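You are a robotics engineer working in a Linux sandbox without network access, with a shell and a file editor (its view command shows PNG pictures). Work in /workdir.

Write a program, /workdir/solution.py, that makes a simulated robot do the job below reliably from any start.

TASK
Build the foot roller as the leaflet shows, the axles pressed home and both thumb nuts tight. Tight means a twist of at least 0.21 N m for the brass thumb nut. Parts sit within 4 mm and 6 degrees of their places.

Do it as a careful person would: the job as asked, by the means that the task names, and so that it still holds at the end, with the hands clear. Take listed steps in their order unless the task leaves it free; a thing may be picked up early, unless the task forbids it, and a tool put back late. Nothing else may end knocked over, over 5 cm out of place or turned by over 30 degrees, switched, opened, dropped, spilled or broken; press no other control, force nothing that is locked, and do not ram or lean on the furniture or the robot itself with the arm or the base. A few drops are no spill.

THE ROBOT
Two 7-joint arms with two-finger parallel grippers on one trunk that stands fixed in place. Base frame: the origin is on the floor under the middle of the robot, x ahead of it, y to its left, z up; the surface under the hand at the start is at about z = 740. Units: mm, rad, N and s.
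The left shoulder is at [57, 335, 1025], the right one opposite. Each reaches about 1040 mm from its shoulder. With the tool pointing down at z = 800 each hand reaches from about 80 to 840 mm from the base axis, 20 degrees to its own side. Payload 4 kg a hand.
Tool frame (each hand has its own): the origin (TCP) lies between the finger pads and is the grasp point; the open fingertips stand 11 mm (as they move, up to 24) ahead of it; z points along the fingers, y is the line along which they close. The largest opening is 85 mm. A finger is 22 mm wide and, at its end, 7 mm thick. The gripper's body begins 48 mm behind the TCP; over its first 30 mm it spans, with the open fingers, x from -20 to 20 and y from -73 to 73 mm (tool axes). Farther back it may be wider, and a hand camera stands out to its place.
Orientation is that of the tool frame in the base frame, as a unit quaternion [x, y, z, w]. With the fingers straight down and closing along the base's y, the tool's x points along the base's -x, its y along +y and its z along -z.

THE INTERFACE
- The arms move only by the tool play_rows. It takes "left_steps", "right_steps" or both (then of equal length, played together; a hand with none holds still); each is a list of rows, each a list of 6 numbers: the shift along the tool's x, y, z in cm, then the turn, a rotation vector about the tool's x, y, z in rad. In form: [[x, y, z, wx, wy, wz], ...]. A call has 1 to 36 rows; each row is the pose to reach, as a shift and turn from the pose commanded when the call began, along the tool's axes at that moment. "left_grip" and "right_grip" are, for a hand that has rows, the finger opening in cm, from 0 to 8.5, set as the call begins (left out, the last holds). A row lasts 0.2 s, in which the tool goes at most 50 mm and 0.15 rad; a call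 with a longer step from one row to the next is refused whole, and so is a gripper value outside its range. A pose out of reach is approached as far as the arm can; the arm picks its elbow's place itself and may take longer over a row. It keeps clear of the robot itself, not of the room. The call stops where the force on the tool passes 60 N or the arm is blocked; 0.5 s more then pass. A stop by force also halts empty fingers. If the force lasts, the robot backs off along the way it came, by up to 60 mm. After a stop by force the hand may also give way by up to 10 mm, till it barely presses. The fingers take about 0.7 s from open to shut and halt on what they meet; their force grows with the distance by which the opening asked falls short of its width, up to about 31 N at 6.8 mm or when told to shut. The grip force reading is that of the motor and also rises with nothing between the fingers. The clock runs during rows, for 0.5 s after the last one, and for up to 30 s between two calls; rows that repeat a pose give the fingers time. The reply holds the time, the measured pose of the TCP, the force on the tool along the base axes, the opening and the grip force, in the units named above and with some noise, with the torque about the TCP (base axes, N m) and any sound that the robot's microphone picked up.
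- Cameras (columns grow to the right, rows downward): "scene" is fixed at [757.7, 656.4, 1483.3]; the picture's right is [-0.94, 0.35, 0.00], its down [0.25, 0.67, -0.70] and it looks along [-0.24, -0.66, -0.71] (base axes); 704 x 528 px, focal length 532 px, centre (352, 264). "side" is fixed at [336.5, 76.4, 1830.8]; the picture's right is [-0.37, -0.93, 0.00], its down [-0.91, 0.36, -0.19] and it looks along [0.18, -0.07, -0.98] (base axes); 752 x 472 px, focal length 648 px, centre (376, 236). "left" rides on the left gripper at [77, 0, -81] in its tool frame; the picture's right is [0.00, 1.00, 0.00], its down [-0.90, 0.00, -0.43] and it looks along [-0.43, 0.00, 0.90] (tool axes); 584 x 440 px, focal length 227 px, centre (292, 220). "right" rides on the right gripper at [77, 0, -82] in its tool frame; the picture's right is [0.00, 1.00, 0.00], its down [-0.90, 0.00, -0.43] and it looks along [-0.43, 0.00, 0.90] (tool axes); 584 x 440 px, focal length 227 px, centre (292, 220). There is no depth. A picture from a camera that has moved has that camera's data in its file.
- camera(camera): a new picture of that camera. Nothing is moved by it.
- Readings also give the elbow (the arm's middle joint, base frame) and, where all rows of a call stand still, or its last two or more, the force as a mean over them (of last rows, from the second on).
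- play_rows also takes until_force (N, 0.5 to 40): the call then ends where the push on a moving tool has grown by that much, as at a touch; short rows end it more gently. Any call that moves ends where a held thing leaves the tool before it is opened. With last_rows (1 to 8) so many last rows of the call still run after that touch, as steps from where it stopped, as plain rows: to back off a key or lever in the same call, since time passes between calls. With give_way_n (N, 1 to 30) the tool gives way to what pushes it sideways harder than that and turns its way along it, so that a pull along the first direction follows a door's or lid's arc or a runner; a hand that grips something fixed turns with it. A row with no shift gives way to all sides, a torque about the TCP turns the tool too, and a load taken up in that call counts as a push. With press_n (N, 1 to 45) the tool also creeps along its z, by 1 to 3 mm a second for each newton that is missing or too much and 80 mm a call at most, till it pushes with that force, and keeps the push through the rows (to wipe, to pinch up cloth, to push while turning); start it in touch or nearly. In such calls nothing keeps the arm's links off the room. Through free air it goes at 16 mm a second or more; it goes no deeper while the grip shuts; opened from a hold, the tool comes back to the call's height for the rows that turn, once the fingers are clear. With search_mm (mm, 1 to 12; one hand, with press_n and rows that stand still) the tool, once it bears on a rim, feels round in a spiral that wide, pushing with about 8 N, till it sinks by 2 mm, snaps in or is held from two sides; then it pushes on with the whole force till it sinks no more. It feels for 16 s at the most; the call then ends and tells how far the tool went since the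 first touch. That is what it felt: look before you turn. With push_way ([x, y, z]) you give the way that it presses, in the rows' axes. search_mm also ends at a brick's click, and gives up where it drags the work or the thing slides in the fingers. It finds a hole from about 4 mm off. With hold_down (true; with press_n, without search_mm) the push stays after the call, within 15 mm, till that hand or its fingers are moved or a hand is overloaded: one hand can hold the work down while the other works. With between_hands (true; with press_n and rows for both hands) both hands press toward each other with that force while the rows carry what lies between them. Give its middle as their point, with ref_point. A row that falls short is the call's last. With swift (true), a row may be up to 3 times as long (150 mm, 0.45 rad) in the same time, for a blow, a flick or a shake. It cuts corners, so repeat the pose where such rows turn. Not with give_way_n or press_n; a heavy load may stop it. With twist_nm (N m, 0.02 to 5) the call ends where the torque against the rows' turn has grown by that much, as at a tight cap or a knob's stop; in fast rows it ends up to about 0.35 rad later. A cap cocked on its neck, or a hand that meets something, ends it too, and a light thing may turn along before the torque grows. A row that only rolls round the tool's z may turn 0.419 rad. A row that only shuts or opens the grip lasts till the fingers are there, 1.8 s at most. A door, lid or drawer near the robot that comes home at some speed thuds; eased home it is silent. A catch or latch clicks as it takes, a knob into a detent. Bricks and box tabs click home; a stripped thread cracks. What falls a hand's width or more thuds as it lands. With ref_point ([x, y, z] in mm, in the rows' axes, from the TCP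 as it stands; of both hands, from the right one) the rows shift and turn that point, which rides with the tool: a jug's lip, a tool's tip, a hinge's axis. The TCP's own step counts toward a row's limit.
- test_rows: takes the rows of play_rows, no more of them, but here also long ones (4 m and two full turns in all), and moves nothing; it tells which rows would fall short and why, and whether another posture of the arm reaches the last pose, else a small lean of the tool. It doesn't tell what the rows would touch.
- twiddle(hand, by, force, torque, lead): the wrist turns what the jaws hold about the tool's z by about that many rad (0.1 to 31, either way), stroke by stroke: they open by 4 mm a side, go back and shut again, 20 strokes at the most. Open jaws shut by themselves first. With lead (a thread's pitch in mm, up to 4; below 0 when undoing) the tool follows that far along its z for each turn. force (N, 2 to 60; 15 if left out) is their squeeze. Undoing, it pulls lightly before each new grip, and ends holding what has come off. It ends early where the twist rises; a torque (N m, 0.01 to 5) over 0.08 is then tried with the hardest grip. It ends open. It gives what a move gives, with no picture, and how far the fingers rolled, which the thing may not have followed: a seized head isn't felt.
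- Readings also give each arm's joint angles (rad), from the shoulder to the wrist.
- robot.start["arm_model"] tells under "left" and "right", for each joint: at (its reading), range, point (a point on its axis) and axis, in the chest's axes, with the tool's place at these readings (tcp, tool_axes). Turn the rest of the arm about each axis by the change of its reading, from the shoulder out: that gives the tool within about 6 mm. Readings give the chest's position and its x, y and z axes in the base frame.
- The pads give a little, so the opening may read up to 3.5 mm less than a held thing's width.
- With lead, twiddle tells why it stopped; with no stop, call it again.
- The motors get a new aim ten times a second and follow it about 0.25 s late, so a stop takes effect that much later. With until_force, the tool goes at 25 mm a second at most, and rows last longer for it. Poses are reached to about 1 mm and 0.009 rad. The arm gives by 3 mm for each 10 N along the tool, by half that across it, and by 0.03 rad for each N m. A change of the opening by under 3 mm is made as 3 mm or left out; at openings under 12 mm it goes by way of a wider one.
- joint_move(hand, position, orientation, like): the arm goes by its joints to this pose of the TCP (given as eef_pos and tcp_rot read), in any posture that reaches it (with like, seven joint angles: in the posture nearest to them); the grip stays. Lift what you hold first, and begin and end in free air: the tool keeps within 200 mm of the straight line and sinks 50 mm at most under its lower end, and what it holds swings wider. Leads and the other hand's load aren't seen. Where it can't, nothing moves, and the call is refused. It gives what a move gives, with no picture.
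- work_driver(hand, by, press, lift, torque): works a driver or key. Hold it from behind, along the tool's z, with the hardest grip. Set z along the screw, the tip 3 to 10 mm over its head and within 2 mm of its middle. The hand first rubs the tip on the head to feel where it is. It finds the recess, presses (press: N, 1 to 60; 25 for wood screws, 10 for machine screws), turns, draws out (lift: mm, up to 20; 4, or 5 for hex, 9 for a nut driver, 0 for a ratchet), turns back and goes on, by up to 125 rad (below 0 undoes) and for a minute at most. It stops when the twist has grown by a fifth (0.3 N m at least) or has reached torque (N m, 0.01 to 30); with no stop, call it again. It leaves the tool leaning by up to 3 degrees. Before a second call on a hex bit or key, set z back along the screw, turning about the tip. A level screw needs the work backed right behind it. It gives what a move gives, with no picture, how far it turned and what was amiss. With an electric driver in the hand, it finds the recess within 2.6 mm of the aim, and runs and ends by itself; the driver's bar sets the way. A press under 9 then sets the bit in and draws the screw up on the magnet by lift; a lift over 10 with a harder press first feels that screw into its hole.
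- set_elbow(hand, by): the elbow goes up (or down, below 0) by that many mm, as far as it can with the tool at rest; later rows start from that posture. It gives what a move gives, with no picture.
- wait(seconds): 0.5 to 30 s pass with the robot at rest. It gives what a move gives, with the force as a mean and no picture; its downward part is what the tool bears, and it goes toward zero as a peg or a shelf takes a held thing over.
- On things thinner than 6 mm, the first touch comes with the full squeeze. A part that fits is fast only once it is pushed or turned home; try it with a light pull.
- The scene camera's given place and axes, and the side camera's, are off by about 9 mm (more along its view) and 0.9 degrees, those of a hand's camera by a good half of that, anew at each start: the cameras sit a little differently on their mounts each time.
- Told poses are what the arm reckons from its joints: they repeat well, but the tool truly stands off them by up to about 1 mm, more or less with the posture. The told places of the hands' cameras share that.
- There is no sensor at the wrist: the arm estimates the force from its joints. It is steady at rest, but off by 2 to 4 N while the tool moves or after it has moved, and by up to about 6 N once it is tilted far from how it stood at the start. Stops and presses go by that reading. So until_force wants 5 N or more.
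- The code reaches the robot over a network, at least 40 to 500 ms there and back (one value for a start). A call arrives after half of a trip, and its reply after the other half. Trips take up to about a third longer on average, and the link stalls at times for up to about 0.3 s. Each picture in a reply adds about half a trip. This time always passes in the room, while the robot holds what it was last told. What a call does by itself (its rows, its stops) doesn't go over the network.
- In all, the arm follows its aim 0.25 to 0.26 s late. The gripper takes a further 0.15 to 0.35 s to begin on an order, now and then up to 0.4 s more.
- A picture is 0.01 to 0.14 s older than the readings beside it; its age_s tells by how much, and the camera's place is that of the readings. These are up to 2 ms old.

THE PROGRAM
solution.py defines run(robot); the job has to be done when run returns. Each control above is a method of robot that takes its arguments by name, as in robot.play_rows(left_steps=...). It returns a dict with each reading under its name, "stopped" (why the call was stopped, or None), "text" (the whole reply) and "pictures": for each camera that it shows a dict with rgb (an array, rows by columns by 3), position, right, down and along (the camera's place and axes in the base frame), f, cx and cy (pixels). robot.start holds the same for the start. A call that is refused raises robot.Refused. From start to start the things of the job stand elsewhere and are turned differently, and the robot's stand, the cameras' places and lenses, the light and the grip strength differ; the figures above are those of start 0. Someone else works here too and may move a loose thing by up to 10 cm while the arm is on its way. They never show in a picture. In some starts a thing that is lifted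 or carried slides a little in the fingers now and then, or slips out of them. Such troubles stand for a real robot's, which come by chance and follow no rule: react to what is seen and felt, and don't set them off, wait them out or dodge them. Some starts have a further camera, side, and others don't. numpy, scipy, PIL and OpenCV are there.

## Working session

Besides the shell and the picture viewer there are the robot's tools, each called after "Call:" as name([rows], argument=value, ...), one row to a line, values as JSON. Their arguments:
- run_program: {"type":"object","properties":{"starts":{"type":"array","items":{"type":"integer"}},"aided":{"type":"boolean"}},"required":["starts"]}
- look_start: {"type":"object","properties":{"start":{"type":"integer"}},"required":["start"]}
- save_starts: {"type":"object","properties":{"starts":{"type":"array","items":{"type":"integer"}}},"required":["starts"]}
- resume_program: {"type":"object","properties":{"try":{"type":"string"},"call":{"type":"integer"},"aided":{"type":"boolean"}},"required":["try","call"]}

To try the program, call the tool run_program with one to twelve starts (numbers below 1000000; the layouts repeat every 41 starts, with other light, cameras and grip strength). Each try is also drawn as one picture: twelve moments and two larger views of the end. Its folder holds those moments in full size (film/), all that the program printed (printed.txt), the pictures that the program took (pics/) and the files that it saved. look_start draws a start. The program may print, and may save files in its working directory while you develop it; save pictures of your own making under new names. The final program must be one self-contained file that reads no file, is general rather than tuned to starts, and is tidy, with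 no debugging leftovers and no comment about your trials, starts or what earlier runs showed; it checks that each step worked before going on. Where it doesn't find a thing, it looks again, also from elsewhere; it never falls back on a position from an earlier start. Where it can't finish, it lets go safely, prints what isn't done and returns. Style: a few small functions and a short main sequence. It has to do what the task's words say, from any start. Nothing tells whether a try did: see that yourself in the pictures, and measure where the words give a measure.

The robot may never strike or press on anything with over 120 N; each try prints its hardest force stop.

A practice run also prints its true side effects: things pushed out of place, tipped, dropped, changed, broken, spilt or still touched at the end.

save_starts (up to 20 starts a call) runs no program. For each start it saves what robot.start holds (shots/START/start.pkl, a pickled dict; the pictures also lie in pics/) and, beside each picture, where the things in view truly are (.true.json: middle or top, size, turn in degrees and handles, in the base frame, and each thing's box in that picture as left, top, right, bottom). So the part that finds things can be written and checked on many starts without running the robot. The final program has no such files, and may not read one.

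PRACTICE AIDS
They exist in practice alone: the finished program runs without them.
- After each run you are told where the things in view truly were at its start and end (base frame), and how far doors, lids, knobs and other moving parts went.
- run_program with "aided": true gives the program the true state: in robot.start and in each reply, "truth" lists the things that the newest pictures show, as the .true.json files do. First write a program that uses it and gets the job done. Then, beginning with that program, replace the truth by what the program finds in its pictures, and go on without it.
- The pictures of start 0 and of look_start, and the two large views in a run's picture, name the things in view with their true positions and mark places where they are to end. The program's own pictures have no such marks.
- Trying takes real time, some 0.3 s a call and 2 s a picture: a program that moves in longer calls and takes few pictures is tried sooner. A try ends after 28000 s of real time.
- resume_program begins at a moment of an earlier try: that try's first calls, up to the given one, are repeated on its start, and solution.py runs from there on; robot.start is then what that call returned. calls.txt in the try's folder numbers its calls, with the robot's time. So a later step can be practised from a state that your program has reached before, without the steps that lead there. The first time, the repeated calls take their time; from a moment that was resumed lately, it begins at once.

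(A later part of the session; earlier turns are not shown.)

```bash
cd /workdir && cat src/b_geom.py src/c_pic.py src/e_find.py; cat dev/ed.py
```

```text
# ---------------------------------------------------------------- geometry

def unit(angle):
    return np.array([np.cos(angle), np.sin(angle), 0.0])


def wrap(angle, period=2 * np.pi):
    return (angle + period / 2) % period - period / 2


def flat(vector):
    return float(np.hypot(vector[0], vector[1]))


def at_height(point, z):
    """The point, or the pose, at another height."""
    return np.r_[point[:2], z, point[3:]]


def turned(points, yaw):
    return points @ np.array([unit(yaw), unit(yaw + np.pi / 2), UP])


def tool_axes(heading, lean):
    """Fingers down with the camera side toward heading; lean tips the fingers that way too."""
    ahead = unit(heading)
    x, z = np.cos(lean) * ahead + np.sin(lean) * UP, np.sin(lean) * ahead - np.cos(lean) * UP
    return np.array([x, [ahead[1], -ahead[0], 0.0], z]).T


@lru_cache(maxsize=None)
def rays(count):
    """Level directions all round."""
    return np.array([unit(angle) for angle in np.arange(count) * 2 * np.pi / count])


def patch(reach, cell):
    """A level square of points round the origin."""
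    ticks = np.arange(-(reach // cell), reach // cell + 1) * cell
    return np.stack(np.meshgrid(ticks, ticks, [0.0], indexing="ij"), -1)[:, :, 0]


@lru_cache(maxsize=None)
def around(reach):
    """Fine level shifts up to this length."""
    shifts = patch(reach, 0.3)
    return shifts[np.linalg.norm(shifts, axis=-1) <= reach]


def surface(box, cell=8.0):
    """Points on a box that is given by its x, y and z ranges."""
    ticks = [np.linspace(a, b, int(abs(b - a) / cell) + 2) for a, b in box]
    grid = np.stack(np.meshgrid(*ticks, indexing="ij"), -1)
    inner = np.zeros(grid.shape[:3], bool)
    inner[1:-1, 1:-1, 1:-1] = True
    return grid[~inner]


def spaced(poses, step):
    """Poses at equal steps along this line of poses. A radian of turn counts as 320 mm."""
    legs = np.diff(poses, axis=0)
    lengths = np.maximum(np.linalg.norm(legs[:, :3], axis=1), 320 * np.linalg.norm(legs[:, 3:], axis=1))
    way = np.r_[0, np.cumsum(lengths + 1e-6)]
    ticks = np.linspace(0, way[-1], int(way[-1] / step) + 2)
    return np.array([np.interp(ticks, way, column) for column in np.transpose(poses)]).T


def on_side(kind):
    """The size of a part that lies on its side."""
    length, width, height = SIZE[kind]
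    return (height, width, length) if length == width else (length, height, width)


@dataclass(eq=False)
class Thing:
    """A box or a cylinder, and the parts that ride on it, placed along its own axes."""
    kind: str
    at: np.ndarray                # the middle of its underside
    yaw: float = 0.0
    size: tuple = None
    pitch: float = 0.0            # how steeply it rises along its length
    parts: list = field(default_factory=list)

    def __post_init__(self):
        self.at, self.size = np.array(self.at, float), self.size or SIZE[self.kind]

    @property
    def is_round(self):
        return self.size[0] == self.size[1]

    @property
    def is_lying(self):
        return self.size == on_side(self.kind)

    @property
    def is_fallen(self):
        return self.is_lying or self.pitch != 0

    @property
    def top(self):
        return self.at[2] + self.size[2] + self.size[0] / 2 * abs(np.sin(self.pitch))

    @property
    def middle(self):
        return self.at - self.size[2] / 2 * tool_axes(self.yaw, self.pitch)[:, 2]

    def place(self, along, across=0.0, up=0.0):
        return self.at + turned(np.array([along, across, up]), self.yaw)

    def pieces(self):
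        return [self] + [Thing(part.kind, self.place(*part.at), self.yaw, part.size) for part in self.parts]

    def distance(self, points):
        """Signed distance of the points from its outline, seen from above."""
        if self.is_round:
            return np.hypot(points[..., 0] - self.at[0], points[..., 1] - self.at[1]) - self.size[0] / 2
        half = np.array([self.size[0] * np.cos(self.pitch), self.size[1]]) / 2
        beyond = np.abs(turned(points - self.at, -self.yaw)[..., :2]) - half
        return np.linalg.norm(np.maximum(beyond, 0), axis=-1) + np.minimum(beyond.max(-1), 0)

    def corners(self):
        local = np.array(list(itertools.product((-1, 1), repeat=3)))
        if SIZE[self.kind][0] == SIZE[self.kind][1]:
            local = np.r_[rays(12) - UP, rays(12) + UP][:, ::-1 if self.is_lying else 1]
        return self.middle + (local * self.size / 2) @ tool_axes(self.yaw, self.pitch).T

    def points(self):
        local = surface([(-side / 2, side / 2) for side in self.size])
        return self.middle + local @ tool_axes(self.yaw, self.pitch).T


# ---------------------------------------------------------------- arm, gripper and ways to hold a part

def bearing(side, point):
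    return float(np.arctan2(point[1] - SHOULDER[side][1], point[0] - SHOULDER[side][0]))


def outward(side, radius, angle, z, lean):
    """The pose this far from the shoulder, facing away from it. A pose is the TCP's x, y and z, a heading and a lean."""
    return np.r_[at_height(SHOULDER[side] + radius * unit(angle), z), angle, lean]


def at_rest(side):
    return outward(side, 210, 0.0, 1080, 0.0)


def wrist_of(pose):
    return pose[:3] - WRIST_TO_TCP * tool_axes(*pose[3:])[:, 2]


def span(side, pose):
    return np.linalg.norm(wrist_of(pose) - SHOULDER[side])


def reaches(side, pose):
    """Whether the arm, elbow up, holds this pose well inside the ranges of its joints."""
    (_, y, z), wrist, length = tool_axes(*pose[3:]).T, wrist_of(pose), span(side, pose)
    if not 270 < length < LONGEST_SPAN or wrist[0] < 150:
        return False
    angle = bearing(side, wrist)
    slope = np.arcsin((wrist[2] - SHOULDER[side][2]) / length)
    slope -= np.arccos((length ** 2 + FOREARM ** 2 - UPPER_ARM ** 2) / (2 * length * FOREARM))
    forearm = np.cos(slope) * unit(angle) + np.sin(slope) * UP
    bend = np.arccos(forearm @ z)
    hinge = np.cross(forearm, z) / max(np.sin(bend), 1e-6)
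    return bool(0.15 < bend < 1.93 and hinge @ unit(angle + np.pi / 2) > 0.3
                and -y @ hinge > np.cos(2.6 if bend > 0.35 else 1.9) and abs(pose[3] - angle) < 2.7)


def eased(pose):
    """The pose with a steep lean taken back; the arm travels in such poses."""
    return pose * [1, 1, 1, 1, abs(pose[4]) < 0.8]


def fingertip(opening):
    """How far the fingertips stand ahead of the TCP."""
    return np.sqrt(57.2 ** 2 - (opening / 2 - 6) ** 2) - 33.0


def gripper_boxes(opening):
    """The hand as boxes in its tool frame."""
    half, tip = opening / 2, fingertip(opening)
    wide = max(68, half + 33)
    boxes = [((-20, 20), (-wide, wide), (-105, -50)), ((-36, 36), (-36, 36), (-260, -105)),
             ((-56, -29), (-15, 15), (-124, -85)), ((64, 102), (-15, 15), (-122, -84)),
             ((36, 70), (-6, 6), (-128, -105)), ((36, 85), (-47, 47), (-176, -134))]
    for s in (-1, 1):
        boxes += [((-11, 11), (s * half, s * (half + 7)), (tip - 6, tip)),
                  ((-11, 11), (s * half, s * (half + 14)), (tip - 39, tip - 6)),
                  ((-16, 16), (s * half, s * min(half + 42, 76)), (-50, tip - 39))]
    return boxes


@lru_cache(maxsize=None)
def gripper_points(opening):
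    """Points on the hand and the wrist, in the tool frame."""
    wrist = surface(((-50, 50), (-50, 50), (-360, -240)), 14)
    return np.concatenate([wrist] + [surface(box) for box in gripper_boxes(opening)])


def sidestep(side, pose):
    """The pose, raised and halfway to the arm's own side. A hand comes and goes by it while the other is at work."""
    return np.r_[pose[0], (pose[1] + SHOULDER[side][1]) / 2, TRAVEL + 50, pose[3:]]


def crowding(side, pose, other):
    """The cost of how near this arm, on its way from rest to the pose, comes to the other arm,
    whose hand stands upright at that point and rolls."""
    arm, room = np.linspace(SHOULDER[OTHER[side]], other, 16)[:, None, :2], 50.0
    for step in spaced([pose, sidestep(side, pose), at_rest(side)], 60):
        own = np.linspace(SHOULDER[side], wrist_of(step), 16)[:, :2]
        hand = (step[:3] - other + gripper_points(50) @ tool_axes(*step[3:]).T)[:, :2]
        room = min(room, np.linalg.norm(own - arm, axis=-1).min() - 160, np.linalg.norm(hand, axis=-1).min() - 125)
        if room < 0:
            return np.inf
    return 2 - room / 25


@dataclass(eq=False)
class Hold:
    """How a part sits in a hand."""
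    kind: str
    size: tuple
    lean: float                   # the hand's lean at which the part is level
    middle: np.ndarray            # in the tool frame
    along: float                  # the grip's way from the middle of the part
    yaw: float                    # against the hand's heading
    width: float
    opening: float                # of the fingers as they come and go
    cost: float

    def pose(self, part, heading, height=None):
        """The pose near this heading that holds the part where it is, or with its underside at this height."""
        if not part.is_round:
            heading += wrap(part.yaw - self.yaw - heading, np.pi)
        lean = self.lean + part.pitch * np.cos(heading - part.yaw)
        lift = 0 if height is None else height - part.at[2]
        return np.r_[part.middle + lift * UP - tool_axes(heading, lean) @ self.middle, heading, lean]

    def stood_up(self):
        """The same grip on a lying cylinder, with the hand tipped so that it stands. None if that is too far."""
        if self.size == SIZE[self.kind][::-1] and self.lean < -0.4 and not self.yaw:
            return replace(self, size=SIZE[self.kind], lean=self.lean + np.pi / 2)


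def hold_of(part, lean, along=0.0, yaw=0.0, gap=14.0):
    """The hold at this lean, so far from the middle of the part; with a yaw, aslant or by its ends."""
    width, (ahead, _, up) = np.abs([np.sin(yaw), np.cos(yaw)]) @ part.size[:2], tool_axes(0, lean)
    aside = np.clip(14 * np.sin(lean), -9, 9)
    height = (1.2 if part.is_lying else GRIP_HEIGHT[part.kind]) + (11 - abs(aside)) * abs(np.sin(lean))
    middle = np.array([-aside, 0, fingertip(width)]) + (part.size[2] / 2 - height) * up - along * ahead
    cost = 2 * lean ** 2 + abs(along) / 25 + (14 - gap) / 4 + 4 * abs(np.sin(2 * yaw))
    return Hold(part.kind, part.size, lean, middle, along, yaw, width, width + gap, cost)


def holds(part):
    """The ways to take a part as it stands or lies. One that leans is not fit to be stood up at once."""
    leans, alongs = LEANS, [0.0]
    if part.is_fallen:
        leans = (0.0, 0.3, -0.3, 0.45, 0.75) + (() if part.pitch else (-0.45, -0.6))
    if part.size[0] > 100:
        alongs = [0.0, 15.0, -15.0, 30.0, -30.0, 45.0, -45.0] + [60.0, -60.0] * (part.kind == "axle")
    elif part.is_lying and part.kind in ROLLERS:
        alongs = [part.size[0] / 7]
    ways = [hold_of(part, lean, along, gap=gap) for lean in leans for along in alongs for gap in (14.0, 6.0)]
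    if part.is_lying and part.size[0] < 60:
        ways += [hold_of(part, lean, yaw=turn * np.pi / 8) for lean in leans for turn in (4, 1, -1, 2, -2, 3, -3)]
    return ways


# ---------------------------------------------------------------- pictures

def shows(stuff, warm, red, light):
    """Where these tints are those of the stuff."""
    brass = (warm > 0.55) & ((red < 0.33 * warm) | ((warm - red > 0.76) & (red < 0.45 * warm)))
    brown = (red > np.maximum(0.53 * warm, 0.15)) & (light < -0.1)
    return {
        "table": (warm < 0.14) & (light > -0.6),
        "wood": (warm > 0.62) & (red < 0.54 * warm) & (light > -1.1) & ~brass,
        "red": (warm > 0.55) & (red > 0.68 * warm),
        "dark": (warm < 0.9) & (red < 0.52) & ((light < -1.1) | brown),
        "brass": brass,
        "grey": (warm > 0.08) & (warm < 0.33) & (light < -0.3),
        "steel": (warm > 0.16) & (warm < 0.5) & (light > -0.25),
    }[stuff]


class Picture:
    """A hand camera's picture. mount is that camera's own correction (mm, mrad), shared by all
    its pictures, so that a later calibration also mends the earlier ones."""

    def __init__(self, shot, mount, tcp, axes, opening):
        self.rgb = np.asarray(shot["rgb"], np.float32)
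        self.focal, self.middle = shot["f"], np.array([shot["cx"], shot["cy"]]) - 0.5
        self.told_origin = np.asarray(shot["position"], float)
        self.told_axes = Rotation.from_matrix(np.array([shot["right"], shot["down"], shot["along"]]).T).as_matrix()
        self.mount, self.tcp, self.axes, self.opening, self.masks = mount, tcp, axes, opening, {}

    def camera(self):
        turn = cv2.Rodrigues(self.mount[3:] / 1000)[0]
        return self.told_origin + self.told_axes @ self.mount[:3], self.told_axes @ turn

    def project(self, points):
        origin, axes = self.camera()
        local = (np.asarray(points) - origin) @ axes
        return self.middle + self.focal * local[..., :2] / np.maximum(local[..., 2:], 5)

    def sample(self, image, points):
        pixels = np.atleast_2d(self.project(points)).astype(np.float32)
        return cv2.remap(image, pixels[..., 0], pixels[..., 1], cv2.INTER_LINEAR)

    def view(self, blockers=()):
        """1 where neither the hand's own fingers nor these things block the view."""
        mask = np.ones(self.rgb.shape[:2], np.float32)
        fingers = [self.tcp + np.array(list(itertools.product(*box))) @ self.axes.T
                   for box in gripper_boxes(self.opening) if max(box[2]) > -60]
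        for corners in fingers + [thing.corners() for thing in blockers]:
            cv2.fillConvexPoly(mask, cv2.convexHull(self.project(corners).astype(np.int32)), 0)
        return cv2.erode(mask, np.ones((7, 7), np.uint8))

    @cached_property
    def tints(self):
        """Log ratios red/blue and red/green and log brightness, all against the blue table top."""
        logs = np.log(cv2.GaussianBlur(self.rgb, (0, 0), 1.0) + 4)
        lit = logs[logs[..., 2] > np.percentile(logs[..., 2], 40)]
        warmth = lit[:, 0] - lit[:, 2]
        logs = logs - np.median(lit[warmth <= np.percentile(warmth, 20)], axis=0)
        return logs[..., 0] - logs[..., 2], logs[..., 0] - logs[..., 1], logs.mean(-1)

    def mask(self, stuff):
        """1 where the picture has the colour of this stuff, bores and highlights in it included."""
        if stuff not in self.masks:
            mask = shows(stuff, *self.tints).astype(np.uint8)
            if stuff == "steel":
                mask = cv2.dilate(cv2.erode(mask, np.ones((3, 3))), cv2.getStructuringElement(cv2.MORPH_ELLIPSE, (5, 5)))
            if stuff != "table":
                rims = cv2.findContours(mask, cv2.RETR_LIST, cv2.CHAIN_APPROX_SIMPLE)[0]
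                cv2.fillPoly(mask, [rim for rim in rims if 0 < cv2.contourArea(rim, oriented=True) < 900], 1)
            self.masks[stuff] = mask
        return self.masks[stuff].astype(np.float32)

    @cached_property
    def bare(self):
        """1 where bare table shows."""
        return self.mask("table") * self.view()

    def edges(self, kind):
        """An image that falls by about 1 across the outline of this kind of thing."""
        smooth = cv2.GaussianBlur(self.rgb, (0, 0), 0.7)
        if kind == "holder":
            return -np.log(smooth[..., 2] + 4)
        wood = smooth[..., 0][self.mask("wood") > 0]
        return (smooth[..., 0] / (np.percentile(wood, 70) if wood.size else 180.0)) ** 2


# ---------------------------------------------------------------- finding things on the table

CELL = 3.0
GRID = np.stack(np.meshgrid(np.arange(150, 1100, CELL), np.arange(-780, 780, CELL), [0.0], indexing="ij"), -1)[:, :, 0]


def cell_of(points):
    return tuple(np.clip(np.round((points - GRID[0, 0])[..., :2] / CELL).astype(int), 0, np.array(GRID.shape[:2]) - 1).T)


def table_map(pictures, stuff, heights, blockers=()):
    """For each spot of the table, how surely this stuff is over it at all these heights (0 to 1).
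    Near views count most."""
    total, weights = 0.0, 1e-3
    planes = [GRID + (TABLE + height) * UP for height in heights]
    for picture in pictures:
        layers = np.dstack([picture.mask(stuff), picture.view(blockers)])
        share, weight = np.min([picture.sample(layers, plane) for plane in planes], axis=0).transpose(2, 0, 1)
        weight = weight * (400 ** 2 / ((planes[0] - picture.told_origin) ** 2).sum(-1)) ** 2
        total, weights = total + weight * share, weights + weight
    return (total / weights).astype(np.float32)


def find_shape(votes, shape, yaws, area=True, rim=7.0):
    """The best place in the area for this shape: votes inside it and none right around it."""
    points, best = patch(flat(shape.size) / 2 + rim, CELL), (-9.0, None)
    for yaw in yaws:
        distance = Thing(shape.kind, np.zeros(3), yaw, shape.size).distance(points)
        inside, around = distance < -1.5, (distance >= 0) & (distance < rim)
        if shape.kind == "leaflet":
            around &= turned(points, -yaw)[..., 1] < 0
        score = area * cv2.filter2D(votes, -1, (inside / inside.sum() - around / around.sum()).astype(np.float32))
        if score.max() > best[0]:
            at = at_height(GRID[np.unravel_index(score.argmax(), score.shape)], TABLE)
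            best = float(score.max()), Thing(shape.kind, at, yaw, shape.size)
    return best


def find_all(votes, shape, least, most=6, area=True):
    """All places where this shape scores at least so much, with their scores, the best first."""
    votes, found = votes.copy(), []
    for _ in range(most):
        score, thing = find_shape(votes, shape, [0.0] if shape.is_round else np.arange(0, np.pi, 0.045), area)
        if score < least:
            break
        votes[thing.distance(GRID) < 7] = 0
        found.append((score, thing))
    return found


def find_table(pictures):
    """How far inside the table's outline each spot is; below 0 outside."""
    bare = cv2.morphologyEx((table_map(pictures, "table", [0]) > 0.5).astype(np.uint8), cv2.MORPH_OPEN, np.ones((5, 5)))
    rims = cv2.findContours(bare, cv2.RETR_EXTERNAL, cv2.CHAIN_APPROX_SIMPLE)[0]
    top = cv2.fillConvexPoly(np.zeros_like(bare), cv2.convexHull(max(rims, key=cv2.contourArea)), 1)
    return CELL * (cv2.distanceTransform(top, cv2.DIST_L2, 5) - cv2.distanceTransform(1 - top, cv2.DIST_L2, 5))


def find_leaflet(pictures):
    """The leaflet, as steps that rise from its lower edge. That edge has bare table before and beside it."""
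    length, depth, height = SIZE["leaflet"]
    hidden = 1 - np.max([table_map([picture], "table", [0]) for picture in pictures], axis=0)
    score, strip = find_shape(hidden, Thing("leaflet", np.zeros(3), 0, (length, 70, 0)),
                              np.arange(-0.9, 0.9, 0.04) - np.pi / 2, rim=15)
    steps = [Thing("leaflet", [0, 12 * k, 0], size=(length, depth - 24 * k, height * (k + 1) / 6)) for k in range(6)]
    return [Thing("leaflet", strip.place(0, depth / 2 - 35), strip.yaw, (length, depth, 5), parts=steps)] * (score > 0.6)


def nearest(pictures, thing, count):
    return sorted(pictures, key=lambda picture: flat(picture.told_origin - thing.at))[:count]


def find_boards(pictures, kinds, blockers, level=TABLE):
    """The frame and the bar. They differ in width and holes, so their edges tell which is which."""
    votes = table_map(pictures, "wood", [level + 17 - TABLE], blockers)
    spots = [spot for _, spot in find_all(votes, Thing("frame", np.zeros(3)), 0.3, len(kinds))]

    def tried(spot, kind):
        boards = {picture: Thing(kind, at_height(spot.at, level), spot.yaw) for picture in nearest(pictures, spot, 4)}
        return max(((fit(board, [picture], blockers, (10, 5, 3, 2))[0], board) for picture, board in boards.items()),
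                   key=lambda pair: pair[0])

    fits = {(spot, kind): tried(spot, kind) for spot in spots for kind in kinds}
    choices = [[fits[pair] for pair in zip(spots, order)] for order in itertools.permutations(kinds)]
    best = max(choices, key=lambda choice: sum(matched for matched, _ in choice))
    return [board for matched, board in best if matched > 30]


def sub(f,a,b):
    import glob
    f=glob.glob(f'/workdir/src/{f}_*.py')[0] if len(f)==1 else f
    s=open(f).read(); assert s.count(a)==1,(f,a,s.count(a)); open(f,'w').write(s.replace(a,b))
def cut(f,a,b,new):
    import glob
    f=glob.glob(f'/workdir/src/{f}_*.py')[0]; s=open(f).read(); i=s.index(a); open(f,'w').write(s[:i]+new+(s[s.index(b,i):] if b else ''))
```

```bash
cd /workdir && cat src/d_fit.py; cat dev/hooks.py
```

```text
# ---------------------------------------------------------------- exact places from edges

@lru_cache(maxsize=None)
def outline(kind):
    """Points on the edges of a thing's top face, and at each the way off that face."""
    length, width, height = SIZE[kind]
    points, ways = [], []
    for s in (-1, 1):
        for t in np.linspace(-1, 1, 28):
            points.append([t * (length / 2 - 7), s * width / 2, 0])
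            ways.append([0, s, 0])
        for t in np.linspace(-1, 1, 10):
            points.append([s * length / 2, t * (width / 2 - 7), 0])
            ways.append([s, 0, 0])
    for seat in {"bar": range(-2, 3), "frame": range(-1, 2), "holder": []}[kind]:
        points += list((3.5 if abs(seat) == 2 else 5.6) * rays(12) + [seat * PITCH, 0, 0])
        ways += list(-rays(12))
    return np.array(points) + height * UP, np.array(ways, float)


def seen_outline(thing, picture):
    """The outline where the thing now is. The holder shows its foot on the side toward the camera."""
    points, ways = (turned(part, thing.yaw) for part in outline(thing.kind))
    points = points + thing.at
    if thing.kind == "holder":
        points[((picture.told_origin - points) * ways).sum(1) > 0, 2] = TABLE
    return points, ways


def trace(picture, image, view, points, ways, reach):
    """Looks across each edge point for the sharpest fall of image.
    Returns the pixels found, the directions searched, which points are in view and which show a fall."""
    pixels = picture.project(points)
    ahead = picture.project(points + 0.2 * ways) - pixels
    along = picture.project(points + 0.2 * np.cross(ways, UP)) - pixels
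    across = along[:, ::-1] * [-1, 1]
    across *= (np.sign((across * ahead).sum(1)) / (np.linalg.norm(across, axis=1) + 1e-9))[:, None]
    steps = np.arange(-reach - 1, reach + 1.01, 0.5)
    lines = (pixels[:, None] + steps[:, None] * across[:, None]).astype(np.float32)
    seen = cv2.remap(view, lines[..., 0], lines[..., 1], cv2.INTER_LINEAR).min(1) > 0.99
    profile = cv2.remap(image, lines[..., 0], lines[..., 1], cv2.INTER_CUBIC, borderMode=cv2.BORDER_REPLICATE)
    fall = profile[:, :-2] - profile[:, 2:]
    best, each = np.clip(fall.argmax(1), 1, fall.shape[1] - 2), np.arange(len(points))
    before, peak, after = (fall[each, best + k] for k in (-1, 0, 1))
    offset = steps[best + 1] + 0.25 * np.clip((after - before) / np.maximum(2 * peak - before - after, 1e-6), -1, 1)
    return pixels + offset[:, None] * across, across, seen, seen & (peak > 0.05) & (peak >= np.maximum(before, after))


def fit(thing, pictures, blockers=(), reaches=(6, 3, 2), mount=None):
    """Moves the thing, and the camera's mount if given, till its outline lies on the edges in the
    pictures. Returns how many points of the outline then match and how many are in view."""
    images = [(picture, picture.edges(thing.kind), picture.view(blockers)) for picture in pictures]
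    start = np.r_[thing.at[:2], thing.yaw * 100, [] if mount is None else mount]

    def misfits(values, found):
        thing.at, thing.yaw = at_height(values[:2], thing.at[2]), values[2] / 100
        if mount is not None:
            mount[:] = values[3:]
        return np.concatenate([((picture.project(seen_outline(thing, picture)[0]) - pixels) * across).sum(1)[good]
                               for picture, (pixels, across, _, good) in zip(pictures, found)])

    values = start
    for reach in reaches:
        found = [trace(*image, *seen_outline(thing, image[0]), reach) for image in images]
        values = least_squares(lambda v: np.r_[misfits(v, found), (v - start) / 15], values,
                               loss="cauchy", f_scale=reach / 4, max_nfev=12, diff_step=1e-6).x
        errors = misfits(values, found)
    return int((np.abs(errors) < 0.8).sum()), int(sum(seen.sum() for _, _, seen, _ in found))


def refit(thing, pictures, blockers):
    """Finds a board or the holder again near where it was. Tells whether its edges are there.
    Its long edges also fit where it has slid along them, so such places are tried too."""
    def tried(start, along, reaches, doubt):
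        trial = replace(start, at=start.place(along))
        matched, seen = fit(trial, pictures, blockers, reaches)
        return matched - (seen - matched) / 2 - doubt, matched, seen, trial

    trials = [tried(thing, 0, (4, 2, 2), 0), tried(thing, 0, (16, 10, 5, 3, 2), 5)]
    _, matched, seen, best = max(trials, key=lambda trial: trial[0])
    if seen - matched > 3:
        trials += [tried(best, along, (5, 2, 2), 5 + abs(along) / 15) for along in range(-98, 99, 7)]
        _, matched, seen, best = max(trials, key=lambda trial: trial[0])
    if matched < max(16, 0.55 * seen):
        return False
    thing.at, thing.yaw = best.at, best.yaw
    return True


def fit_bore(thing, pictures, shifts, least=0.2):
    """Moves an upright roller or nut by the shift at which its dark bore shows best. Tells whether it shows."""
    radius, chamfer = (3.1, 0.5) if thing.kind == "nut" else (5.8, 1.4)
    middles = at_height(thing.at, thing.top - chamfer) + shifts

    def contrast(picture):
        shade = np.log(picture.rgb[..., 0] + 15)
        return sum(np.sign(off) * picture.sample(shade, middles[:, None] + (radius + off) * rays(24)).mean(1)
                   for off in (-1.8, -0.6, 0.6, 1.8)) / 2

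    score, first = np.median([contrast(picture) for picture in pictures], axis=0), pictures[0]
    face = middles[score.argmax()] + (radius + 4) * rays(16)
    glares = thing.kind == "nut" and first.sample(first.rgb, face)[..., :2].mean() > 245
    found = score.max() > least and (glares or first.sample(first.mask(COLOUR[thing.kind]), face).mean() > 0.4)
    if found:
        thing.at = thing.at + shifts[score.argmax()]
    return found


# ---------------------------------------------------------------- poses from silhouettes

def lookalikes(kind, known):
    return [piece for piece in known if COLOUR.get(piece.kind) in (COLOUR[kind], None)]


def evidence(thing, pictures, known):
    """Each picture with an image that is 1 where it has the thing's colour, -1 where it has not,
    and 0 where known things leave that open."""
    stuff, alike = COLOUR[thing.kind], lookalikes(thing.kind, known)
    hiding = [piece for piece in known if piece.top > thing.at[2] + 1]
    return [(picture, picture.mask(stuff) * picture.view(alike) - (1 - picture.mask(stuff)) * picture.view(hiding))
            for picture in pictures]


def taken_in(thing, layers, scale=1.0):
    """The sum of the pictures' images over the thing's silhouettes."""
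    corners, total = scale * thing.corners() + (1 - scale) * thing.middle, 0.0
    for picture, image in layers:
        hull = cv2.convexHull(picture.project(corners).astype(np.float32))[:, 0]
        low, high = np.maximum([hull.min(0) - 2, hull.max(0) + 3], 0).astype(int)
        window = image[low[1]:high[1], low[0]:high[0]]
        if window.size:
            shape = np.zeros(window.shape, np.uint8)
            cv2.fillConvexPoly(shape, np.round((hull - low) * 16).astype(np.int32), 255, cv2.LINE_AA, 4)
            total += float((window * shape).sum()) / 255
    return total


def cover(thing, pictures, known):
    """From -1 to 1, how well the pictures show the thing's colour where it is. 0 if it is hidden."""
    layers = evidence(thing, pictures, known)
    return taken_in(thing, layers, 0.85) / (taken_in(thing, [(picture, abs(image)) for picture, image in layers], 0.85) + 60)


def fit_shape(thing, layers, free=3):
    """Changes the first so many of x, y, yaw, z and pitch till the silhouettes take in the most evidence.
    Returns that sum and the thing in its new pose."""
    def moved(values):
        x, y, yaw, z, pitch = np.r_[values, np.zeros(5 - free)] / [1, 1, thing.size[0] / 2, 1, thing.size[0] / 2]
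        return replace(thing, at=thing.at + [x, y, z], yaw=thing.yaw + yaw, pitch=thing.pitch + pitch)

    best = minimize(lambda values: -taken_in(moved(values), layers), np.zeros(free), method="Nelder-Mead",
                    options={"initial_simplex": 7 * np.eye(free + 1, free) - 1.5, "xatol": 0.2, "fatol": np.inf})
    return -best.fun, moved(best.x)


def looks_fallen(thing, pictures, known):
    """Whether a roller that seems to stand has rather the silhouettes of a lying one."""
    layers = evidence(thing, pictures, known)
    lying = max(fit_shape(Thing(thing.kind, thing.at, turn, on_side(thing.kind)), layers)[0] for turn in (0, 1, 2))
    return lying > 1.15 * fit_shape(thing, layers, 2)[0] + 20


def fit_stray(rough, pictures, known):
    """How a part near this rough place stands, lies or leans on something. None if there is no such part."""
    kind, layers = rough.kind, evidence(rough, pictures, known)
    levels = [TABLE] + [piece.top for piece in known if piece.kind in ("frame", "bar") and piece.distance(rough.at) < 15]
    turns = np.arange(0, np.pi, np.pi / 4) if rough.is_round else [0.0]
    ways = [(SIZE[kind], 0.0)] + [(on_side(kind), turn) for turn in turns]
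    score, part = max((fit_shape(Thing(kind, at_height(rough.at, z), rough.yaw + turn, size), layers)
                       for z in levels for size, turn in ways), key=lambda pair: pair[0])
    area = taken_in(part, [(picture, picture.view()) for picture in pictures])
    if not part.is_round and any(piece.distance(part.points()).min() < 5 for piece in known):
        better, tilted = max((fit_shape(replace(part, pitch=pitch), layers, 5) for pitch in (-0.25, 0.0, 0.25)),
                             key=lambda pair: pair[0])
        lowest = tilted.corners()[:, 2].min()
        if better > score + 0.06 * area and abs(tilted.pitch) * part.size[0] > 6 and abs(lowest - TABLE) < 30:
            tilted.at[2] += max(0, TABLE - lowest)
            score, part = better, tilted
    if kind == "bar" and not part.is_fallen and not refit(part, pictures, known):
        part.pitch = 1e-3         # its edges do not fit, so it is not level
    stands_out = taken_in(part, layers, 1.8) < 1.2 * score and flat(part.at - rough.at) < 40 + part.size[0] / 4
    return part if score > 0.09 * area and stands_out and cover(part, pictures, known) > 0.25 else None



# ======== development hooks (not part of the final program)
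import pickle as _pickle, time as _time
_REC=[]; _look=Hand.look; _call=Hand.call; _N=[0]
def _look2(self):
    p=_look(self); s=self.readings['pictures'][self.side]
    import inspect
    _REC.append(dict(shot={k:v for k,v in s.items() if k!='rgb'},side=self.side,mount=self.mount.copy(),tcp=p.tcp,axes=p.axes,opening=p.opening,call=_N[0],
        tag='/'.join(f.function for f in inspect.stack(0)[1:5]),truth=self.readings.get('truth'),clock=self.readings['clock']))
    p.index=len(_REC)-1
    return p
_LOG=[]
def _call2(self,control,**a):
    import inspect
    r=_call(self,control,**a); _N[0]+=1
    if control!='camera':
        s=self.side; ex={k:v for k,v in r.items() if not (k.startswith('stopped in') or k.startswith(('left_','right_','chest','left joints','right joints')) or k in('text','pictures','truth','clock')) and v}
        _LOG.append(f"{_N[0]} t{r.get('clock')} {s[0]} {'/'.join(f.function for f in inspect.stack(0)[1:8] if f.function not in('play','call','move','run','_run','<module>','glide','persist','fit_parts','bring_on','_run_code'))} { {k:v for k,v in a.items() if 'steps' not in k and k!='hand'} } p{r.get(s+'_eef_pos')} h{self.pose[3]:.3f} l{self.pose[4]:.3f} F{r.get(s+'_contact_force')} T{r.get(s+'_wrist_torque')} o{r.get(s+'_opening')} g{r.get(s+'_finger_force')} {ex} q{np.round(self.read('joint angles'),1).tolist()}")
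    else: _LOG.append(f"{_N[0]} look #{len(_REC)}")
    return r
Hand.look=_look2; Hand.call=_call2
import builtins as _b
def print(*a):
    _LOG[-1]+='  ## '+' '.join(map(str,a)); _b.print(f'[{_N[0]}]',*a)
_sl=Job.sight_load
def _sl2(self,hand,picture,carried=False):
    z=hand.held.at[2]; v=_sl(self,hand,picture,carried); _LOG[-1]+=f' SL {hand.load.kind} carried={carried} {v:.2f} dz{hand.held.at[2]-z:.1f}'; return v
Job.sight_load=_sl2
_po=Job.press_on
def _po2(self,*a):
    v=_po(self,*a); print(f'proud {v:.1f}',{k:round(t,1) for k,t in self.world.slack.items()}); return v
Job.press_on=_po2
_run=run
def run(robot):
    try: _run(robot)
    except KeyboardInterrupt: print('CUT OFF')
    finally:
        _pickle.dump(_REC,open('rec.pkl','wb')); open('log.txt','w').write('\n'.join(_LOG))
```

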